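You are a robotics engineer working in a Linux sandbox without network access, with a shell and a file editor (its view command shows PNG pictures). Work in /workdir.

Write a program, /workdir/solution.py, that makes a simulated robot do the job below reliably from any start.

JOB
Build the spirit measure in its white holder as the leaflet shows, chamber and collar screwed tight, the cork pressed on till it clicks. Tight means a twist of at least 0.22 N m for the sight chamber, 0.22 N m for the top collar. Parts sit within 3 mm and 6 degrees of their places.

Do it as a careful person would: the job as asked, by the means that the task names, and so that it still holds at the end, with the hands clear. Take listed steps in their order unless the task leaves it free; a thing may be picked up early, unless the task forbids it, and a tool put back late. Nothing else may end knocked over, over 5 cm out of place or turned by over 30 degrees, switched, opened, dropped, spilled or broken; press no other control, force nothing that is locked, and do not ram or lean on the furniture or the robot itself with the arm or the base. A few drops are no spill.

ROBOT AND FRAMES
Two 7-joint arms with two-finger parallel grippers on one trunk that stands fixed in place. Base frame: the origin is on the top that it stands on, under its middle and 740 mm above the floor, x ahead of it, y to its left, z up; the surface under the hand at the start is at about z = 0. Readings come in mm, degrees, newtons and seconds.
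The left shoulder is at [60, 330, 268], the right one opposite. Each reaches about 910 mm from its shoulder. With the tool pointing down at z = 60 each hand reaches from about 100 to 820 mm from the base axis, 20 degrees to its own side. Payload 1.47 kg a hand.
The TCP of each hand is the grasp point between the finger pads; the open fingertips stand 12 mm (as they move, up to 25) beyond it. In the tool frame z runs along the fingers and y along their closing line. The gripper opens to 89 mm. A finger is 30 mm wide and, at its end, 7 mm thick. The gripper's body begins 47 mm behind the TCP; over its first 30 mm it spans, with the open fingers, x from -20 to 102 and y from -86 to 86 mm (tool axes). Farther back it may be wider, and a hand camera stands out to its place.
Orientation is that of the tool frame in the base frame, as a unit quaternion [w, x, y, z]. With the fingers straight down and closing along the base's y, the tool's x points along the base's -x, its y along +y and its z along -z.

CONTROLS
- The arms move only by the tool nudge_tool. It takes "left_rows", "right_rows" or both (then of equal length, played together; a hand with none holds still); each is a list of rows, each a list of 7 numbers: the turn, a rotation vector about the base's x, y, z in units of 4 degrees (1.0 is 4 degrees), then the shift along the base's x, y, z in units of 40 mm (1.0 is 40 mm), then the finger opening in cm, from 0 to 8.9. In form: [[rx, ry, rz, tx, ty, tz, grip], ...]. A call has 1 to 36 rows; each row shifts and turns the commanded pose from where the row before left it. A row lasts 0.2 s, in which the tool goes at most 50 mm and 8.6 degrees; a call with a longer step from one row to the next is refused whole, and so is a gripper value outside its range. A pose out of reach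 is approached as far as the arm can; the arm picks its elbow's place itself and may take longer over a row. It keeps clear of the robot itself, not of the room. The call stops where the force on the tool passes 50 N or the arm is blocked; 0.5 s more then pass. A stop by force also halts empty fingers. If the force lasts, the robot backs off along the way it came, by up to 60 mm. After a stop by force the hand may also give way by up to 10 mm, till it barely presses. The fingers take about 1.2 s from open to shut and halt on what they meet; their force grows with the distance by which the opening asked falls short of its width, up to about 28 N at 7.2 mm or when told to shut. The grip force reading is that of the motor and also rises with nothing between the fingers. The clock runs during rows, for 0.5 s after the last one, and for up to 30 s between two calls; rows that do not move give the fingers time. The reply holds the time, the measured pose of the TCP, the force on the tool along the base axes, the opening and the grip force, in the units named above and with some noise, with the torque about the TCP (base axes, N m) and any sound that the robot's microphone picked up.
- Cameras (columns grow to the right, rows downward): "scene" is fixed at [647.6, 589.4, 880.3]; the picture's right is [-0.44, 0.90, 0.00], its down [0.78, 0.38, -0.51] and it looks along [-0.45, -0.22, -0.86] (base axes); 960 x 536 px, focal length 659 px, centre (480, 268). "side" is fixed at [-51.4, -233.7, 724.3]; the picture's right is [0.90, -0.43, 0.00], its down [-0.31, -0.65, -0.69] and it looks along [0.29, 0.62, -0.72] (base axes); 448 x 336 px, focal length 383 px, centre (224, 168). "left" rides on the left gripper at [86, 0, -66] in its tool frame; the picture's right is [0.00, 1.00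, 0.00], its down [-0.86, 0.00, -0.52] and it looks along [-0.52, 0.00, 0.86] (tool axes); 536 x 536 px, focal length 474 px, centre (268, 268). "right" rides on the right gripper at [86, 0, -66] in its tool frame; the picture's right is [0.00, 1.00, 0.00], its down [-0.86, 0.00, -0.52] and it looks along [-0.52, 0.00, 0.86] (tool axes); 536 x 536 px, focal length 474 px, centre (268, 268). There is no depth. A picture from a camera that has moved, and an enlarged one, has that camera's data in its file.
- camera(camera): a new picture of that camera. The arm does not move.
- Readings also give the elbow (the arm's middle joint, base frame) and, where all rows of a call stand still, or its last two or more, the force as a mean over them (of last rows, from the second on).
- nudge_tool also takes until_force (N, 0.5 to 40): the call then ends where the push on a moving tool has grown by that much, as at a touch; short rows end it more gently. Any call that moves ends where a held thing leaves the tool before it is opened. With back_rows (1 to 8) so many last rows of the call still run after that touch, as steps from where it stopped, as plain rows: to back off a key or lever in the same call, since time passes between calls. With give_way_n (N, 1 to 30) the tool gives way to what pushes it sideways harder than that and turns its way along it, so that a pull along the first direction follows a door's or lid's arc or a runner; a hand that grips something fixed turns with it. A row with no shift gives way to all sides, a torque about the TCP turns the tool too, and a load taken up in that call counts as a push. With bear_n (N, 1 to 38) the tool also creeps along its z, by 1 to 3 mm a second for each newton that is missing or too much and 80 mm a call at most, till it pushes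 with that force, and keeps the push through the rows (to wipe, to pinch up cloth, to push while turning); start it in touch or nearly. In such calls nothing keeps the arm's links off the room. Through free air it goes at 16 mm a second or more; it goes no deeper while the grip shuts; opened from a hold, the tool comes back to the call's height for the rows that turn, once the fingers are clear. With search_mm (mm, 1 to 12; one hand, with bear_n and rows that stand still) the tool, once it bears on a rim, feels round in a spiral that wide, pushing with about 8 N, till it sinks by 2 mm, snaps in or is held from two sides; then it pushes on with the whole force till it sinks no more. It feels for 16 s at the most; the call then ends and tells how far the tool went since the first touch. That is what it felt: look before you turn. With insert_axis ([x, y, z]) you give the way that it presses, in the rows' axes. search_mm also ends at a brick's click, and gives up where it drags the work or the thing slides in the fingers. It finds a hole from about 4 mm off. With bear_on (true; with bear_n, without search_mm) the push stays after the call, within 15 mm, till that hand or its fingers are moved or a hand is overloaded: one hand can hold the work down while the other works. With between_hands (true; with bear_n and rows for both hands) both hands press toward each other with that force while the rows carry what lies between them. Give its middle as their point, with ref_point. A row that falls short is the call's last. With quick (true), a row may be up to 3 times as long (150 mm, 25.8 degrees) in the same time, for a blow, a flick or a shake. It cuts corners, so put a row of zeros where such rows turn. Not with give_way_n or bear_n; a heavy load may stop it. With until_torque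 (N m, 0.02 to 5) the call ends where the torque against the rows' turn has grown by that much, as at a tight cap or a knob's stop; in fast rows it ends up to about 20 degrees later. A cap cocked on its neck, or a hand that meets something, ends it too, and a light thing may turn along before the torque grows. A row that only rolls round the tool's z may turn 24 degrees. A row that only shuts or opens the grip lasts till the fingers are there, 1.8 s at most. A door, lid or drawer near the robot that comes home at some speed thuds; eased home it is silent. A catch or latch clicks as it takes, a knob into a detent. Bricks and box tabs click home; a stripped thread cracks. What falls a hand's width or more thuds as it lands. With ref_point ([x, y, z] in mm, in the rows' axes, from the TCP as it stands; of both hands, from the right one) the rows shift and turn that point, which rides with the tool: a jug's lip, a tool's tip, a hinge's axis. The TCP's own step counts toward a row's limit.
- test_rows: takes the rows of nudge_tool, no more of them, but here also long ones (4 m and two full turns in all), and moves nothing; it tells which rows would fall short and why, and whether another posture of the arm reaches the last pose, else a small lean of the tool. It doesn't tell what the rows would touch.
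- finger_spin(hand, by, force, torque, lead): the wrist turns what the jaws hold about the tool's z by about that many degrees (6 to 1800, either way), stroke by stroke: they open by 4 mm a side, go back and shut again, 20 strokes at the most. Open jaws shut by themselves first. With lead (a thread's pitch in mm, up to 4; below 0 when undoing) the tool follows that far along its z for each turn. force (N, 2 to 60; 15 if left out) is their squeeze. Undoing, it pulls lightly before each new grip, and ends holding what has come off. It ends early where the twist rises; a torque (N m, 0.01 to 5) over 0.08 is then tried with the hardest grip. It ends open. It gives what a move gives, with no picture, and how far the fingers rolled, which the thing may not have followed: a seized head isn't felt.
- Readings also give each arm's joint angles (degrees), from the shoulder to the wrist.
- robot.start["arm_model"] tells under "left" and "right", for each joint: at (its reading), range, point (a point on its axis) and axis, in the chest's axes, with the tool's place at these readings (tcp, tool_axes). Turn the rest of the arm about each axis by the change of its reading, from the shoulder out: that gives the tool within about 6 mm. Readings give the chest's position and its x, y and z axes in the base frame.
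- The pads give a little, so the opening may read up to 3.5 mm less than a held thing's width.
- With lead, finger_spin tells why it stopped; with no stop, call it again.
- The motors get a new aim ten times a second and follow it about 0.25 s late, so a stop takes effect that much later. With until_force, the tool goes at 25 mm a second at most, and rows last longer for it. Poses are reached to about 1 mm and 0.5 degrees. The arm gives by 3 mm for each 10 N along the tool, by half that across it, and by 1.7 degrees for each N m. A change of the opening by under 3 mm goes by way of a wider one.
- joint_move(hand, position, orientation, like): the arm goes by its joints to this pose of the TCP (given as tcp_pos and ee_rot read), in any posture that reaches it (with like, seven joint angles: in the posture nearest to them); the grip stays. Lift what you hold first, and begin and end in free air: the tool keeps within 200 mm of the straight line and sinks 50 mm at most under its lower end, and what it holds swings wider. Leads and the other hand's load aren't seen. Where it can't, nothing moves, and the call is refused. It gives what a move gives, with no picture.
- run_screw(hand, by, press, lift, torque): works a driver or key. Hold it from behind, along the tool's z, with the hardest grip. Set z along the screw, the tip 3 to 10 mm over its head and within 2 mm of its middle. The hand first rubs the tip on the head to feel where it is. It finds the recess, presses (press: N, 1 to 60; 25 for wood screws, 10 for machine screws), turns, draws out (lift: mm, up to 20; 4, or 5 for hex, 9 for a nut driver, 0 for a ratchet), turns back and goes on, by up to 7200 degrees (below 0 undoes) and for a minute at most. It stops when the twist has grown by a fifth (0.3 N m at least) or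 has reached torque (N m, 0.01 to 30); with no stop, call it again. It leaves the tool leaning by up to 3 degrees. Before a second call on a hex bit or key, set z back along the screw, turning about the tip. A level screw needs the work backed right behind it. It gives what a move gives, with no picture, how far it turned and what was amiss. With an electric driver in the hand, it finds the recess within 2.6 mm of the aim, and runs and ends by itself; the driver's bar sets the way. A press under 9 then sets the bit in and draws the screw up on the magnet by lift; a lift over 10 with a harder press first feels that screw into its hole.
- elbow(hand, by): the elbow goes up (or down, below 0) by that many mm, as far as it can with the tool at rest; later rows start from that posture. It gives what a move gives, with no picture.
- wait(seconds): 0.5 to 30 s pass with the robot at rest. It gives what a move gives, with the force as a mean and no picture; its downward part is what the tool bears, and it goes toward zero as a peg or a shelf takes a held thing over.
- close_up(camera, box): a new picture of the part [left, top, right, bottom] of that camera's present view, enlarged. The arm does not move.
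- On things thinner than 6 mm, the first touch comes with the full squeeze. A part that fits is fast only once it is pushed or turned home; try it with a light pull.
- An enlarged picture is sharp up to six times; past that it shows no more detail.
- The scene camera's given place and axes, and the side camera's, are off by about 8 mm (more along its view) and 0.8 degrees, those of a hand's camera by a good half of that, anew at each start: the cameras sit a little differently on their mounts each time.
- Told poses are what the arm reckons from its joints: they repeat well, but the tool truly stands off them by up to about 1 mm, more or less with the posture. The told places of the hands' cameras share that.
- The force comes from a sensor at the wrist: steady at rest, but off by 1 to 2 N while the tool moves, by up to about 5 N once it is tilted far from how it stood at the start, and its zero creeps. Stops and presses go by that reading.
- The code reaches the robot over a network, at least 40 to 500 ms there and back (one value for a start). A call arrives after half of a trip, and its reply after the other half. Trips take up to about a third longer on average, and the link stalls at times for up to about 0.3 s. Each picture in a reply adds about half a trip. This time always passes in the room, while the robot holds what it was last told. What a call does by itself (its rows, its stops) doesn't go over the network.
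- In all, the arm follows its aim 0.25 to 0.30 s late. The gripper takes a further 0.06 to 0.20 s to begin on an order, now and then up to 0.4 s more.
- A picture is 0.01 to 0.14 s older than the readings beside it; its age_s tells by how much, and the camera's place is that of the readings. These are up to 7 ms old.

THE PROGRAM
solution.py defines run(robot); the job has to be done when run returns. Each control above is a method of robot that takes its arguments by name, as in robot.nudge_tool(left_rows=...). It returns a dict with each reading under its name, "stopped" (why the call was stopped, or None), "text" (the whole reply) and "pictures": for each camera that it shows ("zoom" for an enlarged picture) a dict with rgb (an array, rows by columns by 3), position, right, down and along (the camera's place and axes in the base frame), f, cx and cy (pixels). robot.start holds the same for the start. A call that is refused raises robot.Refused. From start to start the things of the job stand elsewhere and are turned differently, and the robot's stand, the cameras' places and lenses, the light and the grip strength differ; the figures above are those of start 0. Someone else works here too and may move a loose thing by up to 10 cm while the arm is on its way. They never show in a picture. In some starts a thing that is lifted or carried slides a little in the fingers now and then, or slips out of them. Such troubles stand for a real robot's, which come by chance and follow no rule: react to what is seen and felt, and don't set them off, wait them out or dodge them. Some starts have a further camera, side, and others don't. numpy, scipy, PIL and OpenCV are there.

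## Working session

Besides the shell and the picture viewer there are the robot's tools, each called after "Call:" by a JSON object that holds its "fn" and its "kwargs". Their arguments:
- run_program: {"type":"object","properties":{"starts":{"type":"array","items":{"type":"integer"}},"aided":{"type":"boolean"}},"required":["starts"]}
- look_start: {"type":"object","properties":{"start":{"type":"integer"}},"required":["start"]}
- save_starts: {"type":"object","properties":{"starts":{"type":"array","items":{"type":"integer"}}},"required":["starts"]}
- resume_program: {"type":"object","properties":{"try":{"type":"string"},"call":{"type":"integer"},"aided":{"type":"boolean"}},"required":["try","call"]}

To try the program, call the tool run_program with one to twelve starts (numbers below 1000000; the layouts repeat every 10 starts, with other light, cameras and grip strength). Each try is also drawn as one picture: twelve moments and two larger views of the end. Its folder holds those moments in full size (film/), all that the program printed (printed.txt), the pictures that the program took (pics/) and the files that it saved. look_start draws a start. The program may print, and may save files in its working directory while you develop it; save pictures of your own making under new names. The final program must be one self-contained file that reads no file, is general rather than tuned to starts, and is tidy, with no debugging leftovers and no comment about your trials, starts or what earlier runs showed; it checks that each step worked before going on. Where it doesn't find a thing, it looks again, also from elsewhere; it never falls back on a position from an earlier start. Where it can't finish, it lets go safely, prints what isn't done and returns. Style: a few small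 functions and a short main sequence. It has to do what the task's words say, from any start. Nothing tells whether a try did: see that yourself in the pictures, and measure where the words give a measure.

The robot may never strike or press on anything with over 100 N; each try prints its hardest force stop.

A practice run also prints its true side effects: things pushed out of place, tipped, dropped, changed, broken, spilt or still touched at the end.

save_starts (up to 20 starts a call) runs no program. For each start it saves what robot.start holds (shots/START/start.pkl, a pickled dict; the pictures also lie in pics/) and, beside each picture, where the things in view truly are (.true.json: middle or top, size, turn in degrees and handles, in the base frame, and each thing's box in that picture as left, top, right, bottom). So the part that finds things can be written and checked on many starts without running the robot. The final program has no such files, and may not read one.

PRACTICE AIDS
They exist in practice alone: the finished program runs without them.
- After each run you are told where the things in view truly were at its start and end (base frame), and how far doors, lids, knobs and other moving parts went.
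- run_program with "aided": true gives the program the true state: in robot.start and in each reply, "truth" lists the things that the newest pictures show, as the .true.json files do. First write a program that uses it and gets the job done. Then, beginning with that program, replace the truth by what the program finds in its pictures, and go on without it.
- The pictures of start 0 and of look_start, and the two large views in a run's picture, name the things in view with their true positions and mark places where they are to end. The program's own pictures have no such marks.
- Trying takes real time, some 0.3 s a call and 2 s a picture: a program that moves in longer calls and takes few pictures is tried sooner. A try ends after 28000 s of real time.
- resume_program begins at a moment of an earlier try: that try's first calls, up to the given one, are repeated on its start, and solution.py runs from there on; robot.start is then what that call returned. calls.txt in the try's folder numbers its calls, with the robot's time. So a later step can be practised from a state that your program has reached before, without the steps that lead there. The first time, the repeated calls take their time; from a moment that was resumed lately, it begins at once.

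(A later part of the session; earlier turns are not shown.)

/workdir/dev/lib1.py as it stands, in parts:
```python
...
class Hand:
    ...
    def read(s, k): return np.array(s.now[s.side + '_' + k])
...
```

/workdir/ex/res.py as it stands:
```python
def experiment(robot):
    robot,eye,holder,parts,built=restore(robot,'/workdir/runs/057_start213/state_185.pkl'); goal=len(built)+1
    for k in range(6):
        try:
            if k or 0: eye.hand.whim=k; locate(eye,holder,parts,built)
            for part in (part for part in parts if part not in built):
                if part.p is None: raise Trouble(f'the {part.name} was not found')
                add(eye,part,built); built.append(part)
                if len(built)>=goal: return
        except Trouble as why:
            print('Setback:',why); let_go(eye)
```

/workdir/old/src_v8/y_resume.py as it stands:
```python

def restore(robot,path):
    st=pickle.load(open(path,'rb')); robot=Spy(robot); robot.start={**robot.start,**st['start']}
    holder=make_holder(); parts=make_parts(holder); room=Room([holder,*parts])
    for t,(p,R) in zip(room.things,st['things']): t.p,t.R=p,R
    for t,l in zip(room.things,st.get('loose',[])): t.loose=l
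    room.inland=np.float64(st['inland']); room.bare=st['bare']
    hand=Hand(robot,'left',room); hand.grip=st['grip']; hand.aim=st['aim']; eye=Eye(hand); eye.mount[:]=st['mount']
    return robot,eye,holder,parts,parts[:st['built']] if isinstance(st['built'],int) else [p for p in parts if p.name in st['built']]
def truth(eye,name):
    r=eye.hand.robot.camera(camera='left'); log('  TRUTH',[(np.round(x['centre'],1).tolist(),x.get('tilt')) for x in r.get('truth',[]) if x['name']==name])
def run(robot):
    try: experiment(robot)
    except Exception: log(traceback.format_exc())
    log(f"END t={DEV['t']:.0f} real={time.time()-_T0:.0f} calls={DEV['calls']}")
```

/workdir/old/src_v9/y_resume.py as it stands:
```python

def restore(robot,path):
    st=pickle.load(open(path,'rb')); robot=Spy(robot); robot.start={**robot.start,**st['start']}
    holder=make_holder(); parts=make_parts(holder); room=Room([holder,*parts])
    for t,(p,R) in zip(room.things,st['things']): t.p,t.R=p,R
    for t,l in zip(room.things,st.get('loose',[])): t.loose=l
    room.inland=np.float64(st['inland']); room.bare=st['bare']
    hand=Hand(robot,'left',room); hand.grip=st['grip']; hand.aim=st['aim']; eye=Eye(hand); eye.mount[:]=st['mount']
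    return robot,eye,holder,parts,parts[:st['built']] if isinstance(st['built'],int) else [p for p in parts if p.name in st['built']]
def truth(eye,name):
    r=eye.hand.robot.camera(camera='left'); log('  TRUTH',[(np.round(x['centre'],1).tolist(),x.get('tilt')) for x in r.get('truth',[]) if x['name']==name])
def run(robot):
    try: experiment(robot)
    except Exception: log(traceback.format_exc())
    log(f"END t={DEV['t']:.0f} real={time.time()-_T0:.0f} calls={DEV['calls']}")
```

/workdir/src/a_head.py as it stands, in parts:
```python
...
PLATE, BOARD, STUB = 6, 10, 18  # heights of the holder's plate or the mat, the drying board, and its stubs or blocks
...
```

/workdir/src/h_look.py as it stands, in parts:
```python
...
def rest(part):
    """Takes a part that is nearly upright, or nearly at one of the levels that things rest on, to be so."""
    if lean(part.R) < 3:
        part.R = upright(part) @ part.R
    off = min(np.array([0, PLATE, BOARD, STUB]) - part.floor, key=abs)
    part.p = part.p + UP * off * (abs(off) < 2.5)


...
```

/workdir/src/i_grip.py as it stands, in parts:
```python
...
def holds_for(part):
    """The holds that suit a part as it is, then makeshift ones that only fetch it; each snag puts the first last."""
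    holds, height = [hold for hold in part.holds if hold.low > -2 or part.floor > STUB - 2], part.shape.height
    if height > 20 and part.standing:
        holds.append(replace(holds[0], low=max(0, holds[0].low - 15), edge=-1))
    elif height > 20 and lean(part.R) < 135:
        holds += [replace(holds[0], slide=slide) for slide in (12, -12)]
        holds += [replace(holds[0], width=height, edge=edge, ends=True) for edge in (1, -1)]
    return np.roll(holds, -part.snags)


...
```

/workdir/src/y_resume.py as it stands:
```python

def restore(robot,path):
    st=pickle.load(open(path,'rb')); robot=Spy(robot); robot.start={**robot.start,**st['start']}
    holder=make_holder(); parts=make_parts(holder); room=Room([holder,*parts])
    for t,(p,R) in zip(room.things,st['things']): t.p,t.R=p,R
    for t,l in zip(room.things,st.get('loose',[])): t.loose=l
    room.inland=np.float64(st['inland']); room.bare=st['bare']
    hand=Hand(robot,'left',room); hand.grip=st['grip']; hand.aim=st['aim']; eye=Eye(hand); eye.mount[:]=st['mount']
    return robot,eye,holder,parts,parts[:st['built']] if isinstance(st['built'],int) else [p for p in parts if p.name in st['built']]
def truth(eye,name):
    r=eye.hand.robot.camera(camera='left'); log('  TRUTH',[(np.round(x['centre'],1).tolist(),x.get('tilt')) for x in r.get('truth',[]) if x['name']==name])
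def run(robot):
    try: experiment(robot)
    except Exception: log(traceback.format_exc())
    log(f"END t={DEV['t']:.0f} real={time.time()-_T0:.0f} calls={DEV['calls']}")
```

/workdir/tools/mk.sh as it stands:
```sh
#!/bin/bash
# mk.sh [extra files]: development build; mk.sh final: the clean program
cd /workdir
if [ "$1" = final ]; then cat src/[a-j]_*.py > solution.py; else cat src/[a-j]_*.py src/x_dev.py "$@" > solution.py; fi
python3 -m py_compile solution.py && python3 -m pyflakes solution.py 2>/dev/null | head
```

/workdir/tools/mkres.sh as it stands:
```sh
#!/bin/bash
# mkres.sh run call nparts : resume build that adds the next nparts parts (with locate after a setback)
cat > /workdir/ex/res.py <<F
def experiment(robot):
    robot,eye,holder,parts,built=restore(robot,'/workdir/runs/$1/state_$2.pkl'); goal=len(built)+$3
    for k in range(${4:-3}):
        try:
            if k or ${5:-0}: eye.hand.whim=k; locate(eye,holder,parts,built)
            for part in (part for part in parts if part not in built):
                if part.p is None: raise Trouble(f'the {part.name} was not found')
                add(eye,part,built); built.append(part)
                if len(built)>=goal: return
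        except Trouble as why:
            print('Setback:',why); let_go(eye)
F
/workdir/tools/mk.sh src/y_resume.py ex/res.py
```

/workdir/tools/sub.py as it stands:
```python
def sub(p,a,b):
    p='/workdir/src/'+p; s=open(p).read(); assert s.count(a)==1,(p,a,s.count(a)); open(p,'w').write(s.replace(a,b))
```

View /tmp/a.png

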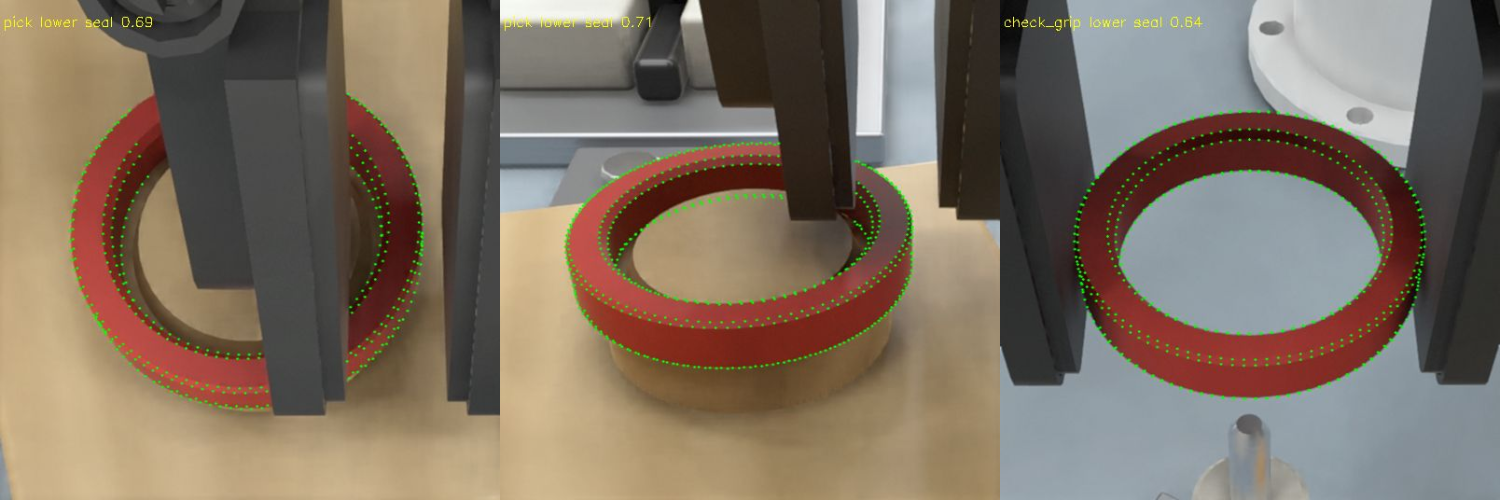

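```bash
cd /workdir; grep -a "FIT inspect" runs/060_start229/log.txt | grep seal | sed 's/inspect\[[^]]*\]//' | cut -c1-170; for r in runs/060_start22[0178] runs/056_*; do grep -a "FIT inspect" $r/log.txt | grep seal | sed 's/inspect\[[^]]*\]//' | grep -oE "m=[0-9.]+ p=\[[^]]*\]|lean=[0-9.]+" | paste - - | head -2; done
```

```text
  FIT  lower seal v5 m=0.76 p=[280.4 507.5  15.5] d=[ 0.4 -0.5 -2.5] lean=0.1 yaw=0 ERR=[-0.6  0.5 -2.5] tilt=0
  FIT  upper seal v7 m=0.78 p=[261.8 584.6  16.4] d=[-0.2 -1.4 -1.6] lean=0.5 yaw=0 ERR=[-0.2 -0.4 -1.6] tilt=0
  FIT  lower seal v46 m=0.76 p=[279.8 507.4  15.8] d=[-0.6 -0.4 -1.6] lean=0.3 yaw=-0 ERR=[-1.2  0.4 -2.2] tilt=0
  FIT  lower seal v55 m=0.78 p=[280.4 507.   16.6] d=[-0.2  0.5 -1.2] lean=0.5 yaw=-0 ERR=[-0.5 -0.1 -1.4] tilt=0
m=0.78 p=[317.4 579.5  16.6]	lean=0.6
m=0.76 p=[313.  500.2  16. ]	lean=0.5
m=0.76 p=[213.3 597.3  15.6]	lean=0.4
m=0.77 p=[214.2 677.1  16.3]	lean=0.5
m=0.79 p=[256.4 618.3  17.6]	lean=0.3
m=0.79 p=[251.2 538.3  17.4]	lean=0.2
m=0.78 p=[236.4 573.4  17.1]	lean=0.4
m=0.78 p=[224.8 652.6  16.9]	lean=0.4
m=0.77 p=[144.2 577.9  16. ]	lean=0.5
m=0.54 p=[174.5 505.4  16.4]	lean=0.1
m=0.77 p=[256.  617.9  17.2]	lean=0.3
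m=0.78 p=[250.8 537.9  16.8]	lean=0.1
m=0.78 p=[224.6 653.4  16.7]	lean=0.5
m=0.78 p=[236.3 573.5  17. ]	lean=0.5
m=0.78 p=[280.9 506.9  16. ]	lean=0.1
m=0.79 p=[262.8 584.3  16.8]	lean=0.5
m=0.79 p=[317.7 580.2  17.3]	lean=0.4
m=0.79 p=[313.4 499.6  17.3]	lean=0.6
m=0.78 p=[214.6 676.7  17. ]	lean=0.3
m=0.78 p=[213.9 597.4  16.8]	lean=0.2
```

```bash
cd /workdir; python3 - <<'F'
exec(open('tools/sub.py').read())
sub('h_look.py','off * (abs(off) < 2.5)','off * (abs(off) < 3.5)')
sub('i_grip.py','part.floor > STUB - 2]','part.floor > STUB - 4]')
F
cp -r src old/src_v10; tools/mkres.sh 060_start224 148 1 3
```

```text
(no output)
```

```bash
cd /workdir; tools/mk.sh; awk 'length>120' src/[a-j]_*.py
```

```text
(no output)
```

Call:
{"fn": "run_program", "kwargs": {"starts": [224,232,233,235,236,234], "aided": true}}

```text
start 224: the program ran to its end; ended at 676 s after 317 calls; force stops 0; side effects: none; picture: runs/061_start224/film.png
truly, at the start (base frame, mm): valve body middle [94.0, 223.0, 30.0], turned 82.0 degrees; valve spring middle [225.0, 561.0, 13.0], turned -162.0 degrees; plunger middle [364.0, 549.0, 25.0], turned -43.0 degrees; chamber seal middle [306.0, 497.0, 21.0], turned 8.0 degrees; chamber seal middle [318.0, 418.0, 21.0], turned 8.0 degrees; size ring middle [425.0, 280.0, 6.0], turned 66.0 degrees; sight chamber middle [368.0, 191.0, 34.0], turned 141.0 degrees; top collar middle [249.0, 122.0, 27.0], turned 150.0 degrees; bottle cork middle [208.0, 301.0, 13.0], turned -6.0 degrees; linen organiser middle [152.0, 810.0, 18.0], turned -180.0 degrees; measure leaflet middle [593.0, 321.0, 133.0], turned -91.0 degrees; shaker mat middle [255.0, -65.0, 3.0], turned -90.0 degrees; divider middle [380.0, 645.0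, 34.0], turned 180.0 degrees; shaker leaflet middle [559.0, -280.0, 133.0], turned -90.0 degrees; divider rest middle [380.0, 645.0, 10.0], turned 180.0 degrees
truly, at the end (base frame, mm): valve body middle [312.0, 300.0, 36.0], turned -89.0 degrees; valve spring middle [304.0, 300.0, 65.0], turned 141.0 degrees; plunger middle [304.0, 300.0, 83.0], turned -85.0 degrees; chamber seal middle [306.0, 300.0, 105.0], turned -6.0 degrees; chamber seal middle [305.0, 300.0, 49.0], turned -21.0 degrees; size ring middle [305.0, 299.0, 134.0], turned 81.0 degrees; sight chamber middle [305.0, 300.0, 86.0], turned 145.0 degrees; top collar middle [305.0, 300.0, 135.0], turned -178.0 degrees; bottle cork middle [305.0, 300.0, 153.0], turned 54.0 degrees; measure leaflet middle [593.0, 321.0, 133.0], turned -91.0 degrees; drying board middle [352.0, 463.0, 16.0], turned -82.0 degrees; grip block middle [335.0, -480.0, 61.0], turned -90.0 degrees; mixing ball middle [335.0, -558.0, 26.0], turned 0.0 degrees; shaker tray middle [285.0, -480.0, 7.0], turned -90.0 degrees; neck seal middle [335.0, -402.0, 9.0], turned 0.0 degrees; divider middle [380.0, 645.0, 34.0], turned 180.0 degrees
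t=676 real=720 calls=317

start 232: the program ran to its end; ended at 754 s after 313 calls; force stops 0; side effects: none; picture: runs/061_start232/film.png
truly, at the start (base frame, mm): valve body middle [369.0, 421.0, 30.0], turned 53.0 degrees; valve spring middle [417.0, 565.0, 13.0], turned 12.0 degrees; plunger middle [209.0, 464.0, 25.0], turned 100.0 degrees; chamber seal middle [235.0, 632.0, 21.0], turned -1.0 degrees; chamber seal middle [234.0, 552.0, 21.0], turned -1.0 degrees; size ring middle [151.0, 455.0, 6.0], turned 135.0 degrees; sight chamber middle [395.0, 173.0, 34.0], turned 94.0 degrees; top collar middle [252.0, 317.0, 27.0], turned 144.0 degrees; bottle cork middle [232.0, 257.0, 13.0], turned -166.0 degrees; shaker leaflet middle [559.0, -180.0, 133.0], turned -90.0 degrees; linen organiser middle [152.0, 910.0, 18.0], turned -180.0 degrees; small shaker middle [250.0, -153.0, 68.0], turned -90.0 degrees; shaker mat middle [255.0, 35.0, 3.0], turned -90.0 degrees; drying board middle [274.0, 591.0, 16.0], turned -91.0 degrees; divider middle [380.0, 745.0, 34.0], turned 180.0 degrees; measure leaflet middle [572.0, 340.0, 133.0], turned -87.0 degrees
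truly, at the end (base frame, mm): valve body middle [312.0, 400.0, 36.0], turned -89.0 degrees; valve spring middle [306.0, 400.0, 65.0], turned 0.0 degrees; chamber seal middle [305.0, 400.0, 105.0], turned -2.0 degrees; chamber seal middle [306.0, 400.0, 49.0], turned -29.0 degrees; size ring middle [305.0, 400.0, 134.0], turned 111.0 degrees; sight chamber middle [305.0, 400.0, 86.0], turned 132.0 degrees; top collar middle [305.0, 400.0, 135.0], turned 148.0 degrees; bottle cork middle [305.0, 400.0, 153.0], turned -151.0 degrees; measure leaflet middle [572.0, 340.0, 133.0], turned -87.0 degrees; drying board middle [274.0, 591.0, 16.0], turned -91.0 degrees; grip block middle [335.0, -380.0, 61.0], turned -90.0 degrees; mixing ball middle [335.0, -458.0, 26.0], turned 0.0 degrees; shaker tray middle [285.0, -380.0, 7.0], turned -90.0 degrees; divider middle [380.0, 745.0, 34.0], turned 180.0 degrees; divider rest middle [380.0, 745.0, 10.0], turned 180.0 degrees; neck seal middle [335.0, -302.0, 9.0], turned 0.0 degrees
t=754 real=753 calls=313

start 233: the program ran to its end; ended at 902 s after 390 calls; force stops 0; side effects: none; picture: runs/061_start233/film.png
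truly, at the start (base frame, mm): valve body middle [371.0, 240.0, 30.0], turned -103.0 degrees; valve spring middle [232.0, 281.0, 13.0], turned 61.0 degrees; plunger middle [366.0, 477.0, 25.0], turned 156.0 degrees; chamber seal middle [222.0, 433.0, 21.0], turned 1.0 degrees; chamber seal middle [224.0, 353.0, 21.0], turned 1.0 degrees; size ring middle [159.0, 109.0, 6.0], turned -174.0 degrees; sight chamber middle [176.0, -11.0, 34.0], turned -133.0 degrees; top collar middle [37.0, 179.0, 27.0], turned -21.0 degrees; bottle cork middle [223.0, 229.0, 13.0], turned -46.0 degrees; measure leaflet middle [578.0, 154.0, 133.0], turned -96.0 degrees; divider middle [380.0, 545.0, 34.0], turned 180.0 degrees; divider rest middle [380.0, 545.0, 10.0], turned 180.0 degrees; straw cup middle [513.0, 550.0, 35.0], turned 0.0 degrees; drying board middle [263.0, 393.0, 16.0], turned -89.0 degrees; shaker mat middle [255.0, -165.0, 3.0], turned -90.0 degrees; linen organiser middle [152.0, 710.0, 18.0], turned -180.0 degrees
truly, at the end (base frame, mm): valve body middle [312.0, 200.0, 36.0], turned -89.0 degrees; valve spring middle [305.0, 200.0, 65.0], turned 48.0 degrees; plunger middle [305.0, 199.0, 83.0], turned 112.0 degrees; chamber seal middle [306.0, 201.0, 49.0], turned -60.0 degrees; chamber seal middle [305.0, 200.0, 105.0], turned -31.0 degrees; size ring middle [306.0, 200.0, 134.0], turned -144.0 degrees; sight chamber middle [305.0, 200.0, 86.0], turned -113.0 degrees; top collar middle [305.0, 200.0, 135.0], turned -3.0 degrees; bottle cork middle [305.0, 200.0, 153.0], turned -16.0 degrees; measure leaflet middle [578.0, 154.0, 133.0], turned -96.0 degrees; grip block middle [335.0, -580.0, 61.0], turned -90.0 degrees; drying board middle [263.0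, 393.0, 16.0], turned -89.0 degrees; neck seal middle [335.0, -502.0, 9.0], turned 0.0 degrees; small shaker middle [250.0, -353.0, 68.0], turned -90.0 degrees; mixing ball middle [335.0, -658.0, 26.0], turned 0.0 degrees; shaker tray middle [285.0, -580.0, 7.0], turned -90.0 degrees
Setback: the top collar is no longer where it was
t=902 real=866 calls=390

start 235: the program ran to its end; ended at 668 s after 317 calls; force stops 0; side effects: none; picture: runs/061_start235/film.png
truly, at the start (base frame, mm): valve body middle [137.0, 519.0, 30.0], turned -98.0 degrees; valve spring middle [363.0, 798.0, 13.0], turned 42.0 degrees; plunger middle [356.0, 554.0, 25.0], turned -173.0 degrees; chamber seal middle [182.0, 737.0, 21.0], turned 1.0 degrees; chamber seal middle [183.0, 658.0, 21.0], turned 1.0 degrees; size ring middle [55.0, 780.0, 6.0], turned 16.0 degrees; sight chamber middle [341.0, 468.0, 34.0], turned -158.0 degrees; top collar middle [17.0, 547.0, 27.0], turned -166.0 degrees; bottle cork middle [344.0, 303.0, 13.0], turned -99.0 degrees; shaker leaflet middle [509.0, -30.0, 133.0], turned -90.0 degrees; small shaker middle [200.0, -3.0, 68.0], turned -90.0 degrees; drying board middle [222.0, 698.0, 16.0], turned -89.0 degrees; neck seal middle [285.0, -152.0, 9.0], turned 0.0 degrees; shaker mat middle [205.0, 185.0, 3.0], turned -90.0 degrees; grip block middle [285.0, -230.0, 61.0], turned -90.0 degrees; divider middle [330.0, 895.0, 34.0], turned 180.0 degrees
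truly, at the end (base frame, mm): valve body middle [262.0, 551.0, 36.0], turned -89.0 degrees; chamber seal middle [255.0, 551.0, 105.0], turned -32.0 degrees; chamber seal middle [255.0, 551.0, 49.0], turned -11.0 degrees; size ring middle [255.0, 551.0, 134.0], turned -29.0 degrees; sight chamber middle [255.0, 550.0, 86.0], turned -152.0 degrees; top collar middle [255.0, 550.0, 135.0], turned 139.0 degrees; bottle cork middle [255.0, 550.0, 153.0], turned -41.0 degrees; drying board middle [222.0, 698.0, 16.0], turned -89.0 degrees; measure leaflet middle [510.0, 439.0, 133.0], turned -84.0 degrees; divider middle [330.0, 895.0, 34.0], turned 180.0 degrees; mixing ball middle [285.0, -308.0, 26.0], turned 0.0 degrees; divider rest middle [330.0, 895.0, 10.0], turned 180.0 degrees; grip block middle [285.0, -230.0, 61.0], turned -90.0 degrees
t=668 real=707 calls=317

start 236: the program ran to its end; ended at 807 s after 368 calls; force stops 0; side effects: none; picture: runs/061_start236/film.png
truly, at the start (base frame, mm): valve body middle [247.0, 273.0, 30.0], turned -141.0 degrees; valve spring middle [328.0, 352.0, 19.0], turned -17.0 degrees; plunger middle [252.0, 406.0, 25.0], turned -168.0 degrees; chamber seal middle [144.0, 579.0, 21.0], turned 24.0 degrees; chamber seal middle [176.0, 506.0, 21.0], turned 24.0 degrees; size ring middle [176.0, 383.0, 6.0], turned 47.0 degrees; sight chamber middle [395.0, 276.0, 34.0], turned 160.0 degrees; top collar middle [405.0, 395.0, 27.0], turned 37.0 degrees; bottle cork middle [352.0, 169.0, 13.0], turned -128.0 degrees; shaker mat middle [255.0, 35.0, 3.0], turned -90.0 degrees; small shaker middle [250.0, -153.0, 68.0], turned -90.0 degrees; linen organiser middle [152.0, 910.0, 18.0], turned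 -180.0 degrees; shaker leaflet middle [559.0, -180.0, 133.0], turned -90.0 degrees; drying board middle [197.0, 558.0, 16.0], turned -66.0 degrees; divider middle [380.0, 745.0, 34.0], turned 180.0 degrees; divider rest middle [380.0, 745.0, 10.0], turned 180.0 degrees
truly, at the end (base frame, mm): valve body middle [312.0, 400.0, 36.0], turned -89.0 degrees; valve spring middle [305.0, 400.0, 65.0], turned -1.0 degrees; plunger middle [305.0, 401.0, 83.0], turned 178.0 degrees; chamber seal middle [306.0, 401.0, 105.0], turned -68.0 degrees; chamber seal middle [305.0, 400.0, 49.0], turned -20.0 degrees; size ring middle [306.0, 401.0, 134.0], turned 77.0 degrees; sight chamber middle [305.0, 400.0, 86.0], turned 172.0 degrees; top collar middle [305.0, 400.0, 135.0], turned 55.0 degrees; bottle cork middle [305.0, 400.0, 153.0], turned -98.0 degrees; measure leaflet middle [578.0, 396.0, 133.0], turned -92.0 degrees; drying board middle [197.0, 558.0, 16.0], turned -66.0 degrees; grip block middle [335.0, -380.0, 61.0], turned -90.0 degrees; mixing ball middle [335.0, -458.0, 26.0], turned 0.0 degrees; shaker tray middle [285.0, -380.0, 7.0], turned -90.0 degrees; divider middle [380.0, 745.0, 34.0], turned 180.0 degrees; divider rest middle [380.0, 745.0, 10.0], turned 180.0 degrees
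Setback: the sight chamber is no longer where it was
t=807 real=798 calls=368

start 234: the program ran to its end; ended at 677 s after 319 calls; force stops 0; side effects: none; picture: runs/061_start234/film.png
truly, at the start (base frame, mm): valve body middle [94.0, 223.0, 30.0], turned 82.0 degrees; valve spring middle [225.0, 561.0, 13.0], turned -162.0 degrees; plunger middle [364.0, 549.0, 25.0], turned -43.0 degrees; chamber seal middle [306.0, 497.0, 21.0], turned 8.0 degrees; chamber seal middle [318.0, 418.0, 21.0], turned 8.0 degrees; size ring middle [425.0, 280.0, 6.0], turned 66.0 degrees; sight chamber middle [368.0, 191.0, 34.0], turned 141.0 degrees; top collar middle [249.0, 122.0, 27.0], turned 150.0 degrees; bottle cork middle [208.0, 301.0, 13.0], turned -6.0 degrees; divider middle [380.0, 645.0, 34.0], turned 180.0 degrees; drying board middle [352.0, 463.0, 16.0], turned -82.0 degrees; shaker mat middle [255.0, -65.0, 3.0], turned -90.0 degrees; divider rest middle [380.0, 645.0, 10.0], turned 180.0 degrees; straw cup middle [513.0, 650.0, 35.0], turned 0.0 degrees; measure leaflet middle [593.0, 321.0, 133.0], turned -91.0 degrees; shaker leaflet middle [559.0, -280.0, 133.0], turned -90.0 degrees
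truly, at the end (base frame, mm): valve body middle [312.0, 300.0, 36.0], turned -89.0 degrees; valve spring middle [305.0, 300.0, 65.0], turned 125.0 degrees; plunger middle [305.0, 300.0, 83.0], turned -84.0 degrees; chamber seal middle [304.0, 300.0, 105.0], turned -23.0 degrees; chamber seal middle [306.0, 300.0, 49.0], turned -21.0 degrees; size ring middle [305.0, 300.0, 134.0], turned 81.0 degrees; sight chamber middle [305.0, 300.0, 86.0], turned 148.0 degrees; top collar middle [305.0, 300.0, 135.0], turned -177.0 degrees; bottle cork middle [305.0, 300.0, 153.0], turned 53.0 degrees; measure leaflet middle [593.0, 321.0, 133.0], turned -91.0 degrees; drying board middle [352.0, 463.0, 16.0], turned -82.0 degrees; grip block middle [335.0, -480.0, 61.0], turned -90.0 degrees; mixing ball middle [335.0, -558.0, 26.0], turned 0.0 degrees; shaker tray middle [285.0, -480.0, 7.0], turned -90.0 degrees; neck seal middle [335.0, -402.0, 9.0], turned 0.0 degrees; divider middle [380.0, 645.0, 34.0], turned 180.0 degrees
t=677 real=709 calls=319
```

```bash
cd /workdir; tools/mkres.sh 060_start224 148 2 3
```

```text
(no output)
```

Call:
{"fn": "resume_program", "kwargs": {"try": "060_start224", "call": 148, "aided": true}}

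```text
start 224: the program ran to its end; ended at 595 s after 127 calls; force stops 0; side effects: none; picture: runs/062_start224/film.png
truly, at the start (base frame, mm): valve body middle [94.0, 223.0, 30.0], turned 82.0 degrees; valve spring middle [225.0, 561.0, 13.0], turned -162.0 degrees; plunger middle [364.0, 549.0, 25.0], turned -43.0 degrees; chamber seal middle [306.0, 497.0, 21.0], turned 8.0 degrees; chamber seal middle [318.0, 418.0, 21.0], turned 8.0 degrees; size ring middle [425.0, 280.0, 6.0], turned 66.0 degrees; sight chamber middle [368.0, 191.0, 34.0], turned 141.0 degrees; top collar middle [249.0, 122.0, 27.0], turned 150.0 degrees; bottle cork middle [208.0, 301.0, 13.0], turned -6.0 degrees; linen organiser middle [152.0, 810.0, 18.0], turned -180.0 degrees; measure leaflet middle [593.0, 321.0, 133.0], turned -91.0 degrees; shaker mat middle [255.0, -65.0, 3.0], turned -90.0 degrees; divider middle [380.0, 645.0, 34.0], turned 180.0 degrees; shaker leaflet middle [559.0, -280.0, 133.0], turned -90.0 degrees; divider rest middle [380.0, 645.0, 10.0], turned 180.0 degrees
truly, at the end (base frame, mm): valve body middle [312.0, 300.0, 36.0], turned -90.0 degrees; valve spring middle [305.0, 300.0, 65.0], turned 123.0 degrees; plunger middle [364.0, 549.0, 25.0], turned -43.0 degrees; chamber seal middle [306.0, 497.0, 21.0], turned 8.0 degrees; chamber seal middle [318.0, 418.0, 21.0], turned 8.0 degrees; size ring middle [425.0, 280.0, 6.0], turned 66.0 degrees; sight chamber middle [368.0, 191.0, 34.0], turned 141.0 degrees; top collar middle [249.0, 122.0, 27.0], turned 150.0 degrees; bottle cork middle [208.0, 301.0, 13.0], turned -6.0 degrees; drying board middle [352.0, 463.0, 16.0], turned -82.0 degrees; measure leaflet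 middle [593.0, 321.0, 133.0], turned -91.0 degrees; grip block middle [335.0, -480.0, 61.0], turned -90.0 degrees; mixing ball middle [335.0, -558.0, 26.0], turned 0.0 degrees; divider middle [380.0, 645.0, 34.0], turned 180.0 degrees; divider rest middle [380.0, 645.0, 10.0], turned 180.0 degrees; shaker tray middle [285.0, -480.0, 7.0], turned -90.0 degrees
Setback: the arm cannot get there
Setback: the table cannot be looked over
```

```bash
cd /workdir; grep -avE "SEARCH|FIT" runs/062_start224/log.txt | cut -c1-150 | head -60
```

```text
ADD valve body call 0 t=0 real=136
TAKE valve body call 0 t=0 real=136
    #1 333s nudge  p=[-82.1 272.5 184.3] lean=20 yaw=-30 gap=44.0 g=0.0 F=[-0.2  0.1  0.2]    
    #2 335s joint  p=[ 15.1 192.2 151. ] lean=30 yaw=45 gap=44.0 g=0.0 F=[-0.3 -0.1  0.1] q=[112 -36   8 161  -4  84 -16]   
PICK valve body call 3 t=335 real=139
    #4 338s nudge 5 p=[ 26.9 205.   88.4] lean=30 yaw=45 gap=44.0 g=0.0 F=[-0.1 -0.2 -0.1]    
    #6 340s nudge  p=[ 27.7 205.9  84.5] lean=30 yaw=45 gap=44.0 g=0.0 F=[-0.2  0.2  0.3]    
    #7 342s nudge 4 p=[ 30.5 208.9  69.5] lean=30 yaw=45 gap=44.0 g=0.0 F=[ 0.1 -0.2 -0.1]    
    #8 344s nudge  p=[ 30.7 208.9  69.6] lean=30 yaw=45 gap=28.4 g=21.2 F=[ 0.  -0.1  0.2]    
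    #9 345s nudge  p=[ 30.8 209.2  83.7] lean=30 yaw=45 gap=28.4 g=20.7 F=[ 0.1 -0.3 -0.7]    
    #10 347s nudge  p=[ 17.3 196.5 150.5] lean=30 yaw=45 gap=28.4 g=21.2 F=[ 0.  -0.2 -0.7]    
PUT_ON valve body call 11 t=347 real=148
  TROUBLE in put_on: the arm cannot get there
  TROUBLE in add: the arm cannot get there
LET_GO  call 11 t=347 real=148
    #12 349s nudge  p=[ 10.3 189.6 189.8] lean=30 yaw=45 gap=28.4 g=21.3 F=[-0.1 -0.2 -0.8]    
SET_DOWN  call 12 t=349 real=150
  TROUBLE in set_down: the arm cannot get there
    #13 362s nudge 3 p=[ 10.8 189.7  72.5] lean=30 yaw=45 gap=28.4 g=20.5 F=[-0.2 -0.2 -0.8]    
    #14 364s nudge 3 p=[ 10.1 188.9  69.7] lean=30 yaw=45 gap=28.4 g=20.7 F=[ 0.1 -0.2  0.2]  stopped in row 5 (left hand): the force on the tool chan
    #15 365s nudge  p=[ 10.1 188.9  69.7] lean=30 yaw=45 gap=44.0 g=0.1 F=[-0.1 -0.3  0. ]    
    #16 367s nudge  p=[ -3.7 175.3 142.2] lean=30 yaw=45 gap=44.0 g=0.1 F=[-0.1 -0.3 -0.1]    
LOCATE holder call 16 t=367 real=170
    #17 369s nudge  p=[ -3.6 175.1 142.2] lean=30 yaw=45 gap=88.8 g=0.1 F=[-0.4  0.1 -0.1]    
    REFUSED joint_move [118. -37.  12. 137. -11.  97.  41.] it found no way there; nothing moved
    #19 395s joint  p=[ -1.8 153.6 380.3] lean=28 yaw=120 gap=88.8 g=0.1 F=[ 0.1 -0.2  0.1] q=[135 -67   5 143 -22  97  73]   
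  TROUBLE in locate: the table cannot be looked over
LET_GO  call 20 t=395 real=205
    #21 397s nudge  p=[ -6.3 162.  419. ] lean=28 yaw=120 gap=88.8 g=0.0 F=[ 0.  -0.1  0.2]    
LOCATE holder call 21 t=397 real=206
    #22 398s joint  p=[113.6 150.9 415.7] lean=25 yaw=175 gap=88.8 g=0.0 F=[-0.1 -0.1 -0.1] q=[ 86 -58  10 132 -17 102  82]   
    #23 400s joint  p=[219.2 219.4 410.9] lean=23 yaw=-130 gap=88.8 g=0.1 F=[-0.1 -0.2  0. ] q=[ 44 -51  10 128 -16 105  96]   
    #24 402s joint  p=[262.8 343.6 405.2] lean=23 yaw=-75 gap=88.8 g=0.0 F=[-0.2 -0.4  0.3] q=[  2 -44  10 125 -14 108 111]   
    #25 403s joint  p=[215.6 476.1 397.5] lean=23 yaw=-20 gap=88.8 g=0.0 F=[-0.3 -0.6 -0.2] q=[-41 -38  11 122 -12 110 124]   
    #26 405s joint  p=[ 89.2 552.5 389.3] lean=25 yaw=35 gap=88.8 g=0.1 F=[-0.3 -0.2 -0.1] q=[-84 -32  12 118 -10 112 138]   
    #27 407s joint  p=[-66.3 529.6 380.4] lean=28 yaw=90 gap=88.8 g=0.0 F=[ 0.1 -0.2  0.1] q=[-125  -24   10  115   -8  115  152]   
    #29 409s joint  p=[ 92.5 769.7 380.2] lean=28 yaw=-30 gap=88.8 g=0.1 F=[-0.4 -0.4 -0.1] q=[-83 -14  10 112 -26  76  82]   
    #31 411s joint  p=[128.8 564.4 380.3] lean=28 yaw=-30 gap=88.8 g=0.0 F=[-0.3 -0.7 -0.2] q=[-66 -47  12 134 -20  94  91]   
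    #33 413s joint  p=[234.2 612.5 366. ] lean=14 yaw=-95 gap=88.8 g=0.1 F=[-0.1 -0.7 -0.1] q=[-59 -38   3 131  -4  75  30]   
    #34 415s joint  p=[314.1 667.3 380.9] lean=28 yaw=-150 gap=88.8 g=0.0 F=[ 0.  -0.4  0.2] q=[-49 -30  -8 129  10  56 -30]   
    #36 417s joint  p=[315.2 564.6 362.3] lean=17 yaw=151 gap=88.8 g=0.1 F=[-0.4 -0.2  0.2] q=[-45 -28  -7 124  14  82 -82]   
    #37 419s joint  p=[284.7 459.4 380.3] lean=28 yaw=90 gap=88.8 g=0.0 F=[-0.2 -0.2  0.3] q=[ -37  -27   -8  118   17  108 -132]   
    #39 421s joint  p=[481.3 477.8 380.3] lean=28 yaw=90 gap=88.8 g=0.1 F=[-0.2 -0.2  0. ] q=[ -30    5   -3   87   24  103 -121]   
    #41 423s joint  p=[478.4 214.1 380.2] lean=28 yaw=90 gap=88.8 g=0.1 F=[0.  0.1 0.1] q=[  0 -12   1 109  28  84 -93]   
    #43 426s joint  p=[284.1 239.8 380. ] lean=28 yaw=90 gap=88.8 g=0.2 F=[-0.1 -0.1  0.1] q=[  0 -49  -4 135  25  95 -91]   
    #45 428s joint  p=[325.1  -2.4 380. ] lean=28 yaw=90 gap=88.8 g=0.0 F=[-0.3  0.   0.2] q=[ 48 -26  -5 125  20  63 -53]   
    #47 430s joint  p=[161.6  35.7 380.2] lean=28 yaw=90 gap=88.8 g=0.1 F=[-0.2 -0.1  0.2] q=[ 64 -54  -1 143  13  66 -30]   
    #49 431s joint  p=[161.8  71.9 525.9] lean=28 yaw=90 gap=88.8 g=0.3 F=[-0.2 -0.4  0. ] q=[ 59 -47  -2 114  14  89 -30]   
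    #50 433s joint  p=[ 43.3 111.5 437.1] lean=16 yaw=104 gap=88.8 g=0.1 F=[-0.5 -0.3  0. ] q=[ 96 -57   2 128  -4  94  21]   
    #51 435s joint  p=[ -1.6 153.7 380.3] lean=28 yaw=120 gap=88.8 g=0.1 F=[ 0.  -0.2  0.2] q=[135 -67   6 143 -22  97  73]   
REVIEW valve body call 52 t=435 real=233
    #53 439s joint  p=[111.2 109.6 332.5] lean=18 yaw=146 gap=88.8 g=0.1 F=[-0.2 -0.3  0. ] q=[ 95 -57   1 145 -17  88  62]   
    #54 441s joint  p=[258.3 161.5 282.6] lean=9 yaw=177 gap=88.8 g=0.0 F=[-0.3 -0.3 -0.1] q=[ 46 -47   1 147  -8  78  45]   
    #55 443s joint  p=[346.9 324.6 230.1] lean=0 yaw=-150 gap=88.8 g=0.2 F=[-0.4 -0.5  0.5] q=[  5 -38  -4 149  -2  68  33]   
    #56 444s joint  p=[346.6 324.2 190.3] lean=0 yaw=-150 gap=88.8 g=0.1 F=[-0.3 -0.4 -0.2] q=[  5 -35  -4 155  -2  60  33]   
    #58 446s joint  p=[314.9 286.7 192.8] lean=0 yaw=135 gap=88.8 g=0.0 F=[-0.4 -0.4  0. ] q=[ 12 -43  -2 159  -2  64 -34]   
    #59 448s joint  p=[281.3 258.3 190.5] lean=0 yaw=60 gap=88.8 g=0.0 F=[-0.3 -0.5  0. ] q=[  21  -50   -2  162   -2   67 -100]   
    #61 464s joint  p=[378.2 270.6 212. ] lean=1 yaw=135 gap=88.8 g=0.0 F=[-0.6 -0.3  0.1] q=[ 16 -28  -6 146  -2  62 -34]   
    #62 466s joint  p=[484.7 313.7 194.9] lean=0 yaw=-150 gap=88.8 g=0.1 F=[-0.3 -0.4 -0.1] q=[  8  -6  -6 130  -1  57  33]   
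    #64 470s joint  p=[366.3 313.9 195.2] lean=0 yaw=-30 gap=88.8 g=0.0 F=[-0.3 -0.4  0.2] q=[ -3 -31   6 151   4  60 150]   
```

```bash
cd /workdir; tools/mkres.sh 060_start224 94 1 3 1
```

```text
(no output)
```

Call:
{"fn": "resume_program", "kwargs": {"try": "060_start224", "call": 94, "aided": true}}

```text
start 224: the program ran to its end; ended at 384 s after 79 calls; force stops 0; side effects: none; picture: runs/063_start224/film.png
truly, at the start (base frame, mm): valve body middle [94.0, 223.0, 30.0], turned 82.0 degrees; valve spring middle [225.0, 561.0, 13.0], turned -162.0 degrees; plunger middle [364.0, 549.0, 25.0], turned -43.0 degrees; chamber seal middle [306.0, 497.0, 21.0], turned 8.0 degrees; chamber seal middle [318.0, 418.0, 21.0], turned 8.0 degrees; size ring middle [425.0, 280.0, 6.0], turned 66.0 degrees; sight chamber middle [368.0, 191.0, 34.0], turned 141.0 degrees; top collar middle [249.0, 122.0, 27.0], turned 150.0 degrees; bottle cork middle [208.0, 301.0, 13.0], turned -6.0 degrees; linen organiser middle [152.0, 810.0, 18.0], turned -180.0 degrees; measure leaflet middle [593.0, 321.0, 133.0], turned -91.0 degrees; shaker mat middle [255.0, -65.0, 3.0], turned -90.0 degrees; divider middle [380.0, 645.0, 34.0], turned 180.0 degrees; shaker leaflet middle [559.0, -280.0, 133.0], turned -90.0 degrees; divider rest middle [380.0, 645.0, 10.0], turned 180.0 degrees
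truly, at the end (base frame, mm): valve body middle [312.0, 301.0, 36.0], turned -90.0 degrees; plunger middle [364.0, 549.0, 25.0], turned -43.0 degrees; chamber seal middle [306.0, 497.0, 21.0], turned 8.0 degrees; chamber seal middle [318.0, 418.0, 21.0], turned 8.0 degrees; size ring middle [425.0, 280.0, 6.0], turned 66.0 degrees; sight chamber middle [368.0, 191.0, 34.0], turned 141.0 degrees; top collar middle [249.0, 122.0, 27.0], turned 150.0 degrees; bottle cork middle [208.0, 301.0, 13.0], turned -6.0 degrees; drying board middle [352.0, 463.0, 16.0], turned -82.0 degrees; measure leaflet middle [593.0, 321.0, 133.0], turned -91.0 degrees; grip block middle [335.0, -480.0, 61.0], turned -90.0 degrees; divider middle [380.0, 645.0, 34.0], turned 180.0 degrees; divider rest middle [380.0, 645.0, 10.0], turned 180.0 degrees; mixing ball middle [335.0, -558.0, 26.0], turned 0.0 degrees; shaker tray middle [285.0, -480.0, 7.0], turned -90.0 degrees; straw cup middle [513.0, 650.0, 35.0], turned 0.0 degrees
```

```bash
cd /workdir; grep -avE "SEARCH|FIT" runs/063_start224/log.txt | cut -c1-130 | sed -n '/^ADD valve/,$p' | head -40
```

```text
ADD valve body call 49 t=323 real=211
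TAKE valve body call 49 t=323 real=211
    #50 343s nudge  p=[-82.6 273.1 184.1] lean=20 yaw=-30 gap=44.0 g=0.0 F=[ 0.  -0.2  0.2]    
    #51 346s joint  p=[ 14.2 192.3 150.8] lean=30 yaw=45 gap=44.0 g=0.1 F=[-0.1  0.   0.1] q=[112 -36   8 161  -4  84 -17]   
PICK valve body call 52 t=346 real=221
    #53 349s nudge 5 p=[ 26.8 204.7  87.9] lean=30 yaw=45 gap=44.0 g=0.1 F=[ 0.1 -0.3 -0.1]    
    #55 350s nudge  p=[ 27.5 206.1  83.7] lean=30 yaw=45 gap=44.0 g=0.1 F=[ 0.  -0.3  0. ]    
    #56 352s nudge 4 p=[ 30.7 209.4  69.1] lean=30 yaw=45 gap=44.0 g=0.1 F=[0.2 0.3 0. ]    
    #57 354s nudge  p=[ 30.7 209.5  69.3] lean=30 yaw=45 gap=28.4 g=21.2 F=[-0.2 -0.2  0. ]    
    #58 356s nudge  p=[ 30.6 209.1  83.3] lean=30 yaw=45 gap=28.4 g=20.9 F=[-0.2 -0.2 -0.9]    
    #59 357s nudge  p=[ 17.8 196.  150.7] lean=30 yaw=45 gap=28.4 g=21.2 F=[-0.1 -0.1 -0.8]    
PUT_ON valve body call 60 t=357 real=230
    #61 360s joint  p=[-81.9 272.9 183.8] lean=20 yaw=-30 gap=28.4 g=21.2 F=[ 0.  -0.1 -0.5] q=[151 -58  22 164   3  85 -50]   
    #62 361s joint  p=[-33.6 190.  201.3] lean=10 yaw=46 gap=28.4 g=21.2 F=[-0.4 -0.1 -0.8] q=[117 -62  13 164   4  84 -13]   
    #63 363s joint  p=[ 63.7 148.7 218.7] lean=0 yaw=120 gap=28.4 g=21.4 F=[-0.4 -0.2 -0.8] q=[ 84 -66   3 164   3  82  25]   
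    #64 365s joint  p=[165.2 195.8 199.9] lean=10 yaw=165 gap=28.4 g=20.7 F=[-0.6 -0.2 -0.9] q=[ 43 -58   1 163   6  84  27]   
    #65 366s joint  p=[213.  287.2 184.5] lean=20 yaw=-150 gap=28.4 g=20.9 F=[-0.3 -0.2 -0.9] q=[  4 -51  -3 162   8  85  30]   
    #66 368s joint  p=[324.5 250.8 284.5] lean=10 yaw=-174 gap=28.4 g=21.1 F=[-0.4 -0.5 -1.2] q=[ 14 -33  -1 136   4  85  18]   
    #67 369s joint  p=[421.8 161.  365.8] lean=0 yaw=162 gap=28.4 g=20.8 F=[-0.6 -0.1 -0.8] q=[ 25 -15   0 110   0  85   7]   
    #68 371s joint  p=[314.7 312.3 156. ] lean=30 yaw=-127 gap=28.4 g=20.9 F=[-0.3 -0.2 -0.9] q=[ -4 -18  -8 148  18  74  33]   
    #69 372s joint  p=[308.4 303.3 117.6] lean=30 yaw=-127 gap=28.4 g=21.6 F=[-0.5 -0.2 -0.6] q=[ -3 -15  -8 152  20  67  31]   
    #72 374s nudge 4 p=[305.2 299.3  96.5] lean=30 yaw=-127 gap=28.4 g=21.2 F=[-0.2  0.  -0.6]    
    #74 376s nudge 4 p=[305.3 299.6  92.7] lean=30 yaw=-127 gap=28.4 g=21.2 F=[-0.2 -0.3 -0.6]    
    #75 377s nudge 4 p=[305.1 299.5  87.4] lean=30 yaw=-127 gap=28.4 g=21.0 F=[-0.4 -0.3 -0.7]    
    #76 381s nudge 4 p=[305.  299.4  75.5] lean=30 yaw=-127 gap=28.4 g=20.6 F=[-0.5 -0.1  0.5]  stopped in row 15 (left hand): the
  LOWER valve body [0.6 0.3] [ 0.2 -0.1] 0.2
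    #77 382s nudge  p=[305.  299.4  75.5] lean=30 yaw=-127 gap=44.0 g=0.1 F=[-0.1 -0.3  0.1]    
    #78 384s nudge  p=[317.  315.7 147.9] lean=30 yaw=-127 gap=44.0 g=0.2 F=[-0.5  0.1  0. ]    
END t=384 real=256 calls=79
```

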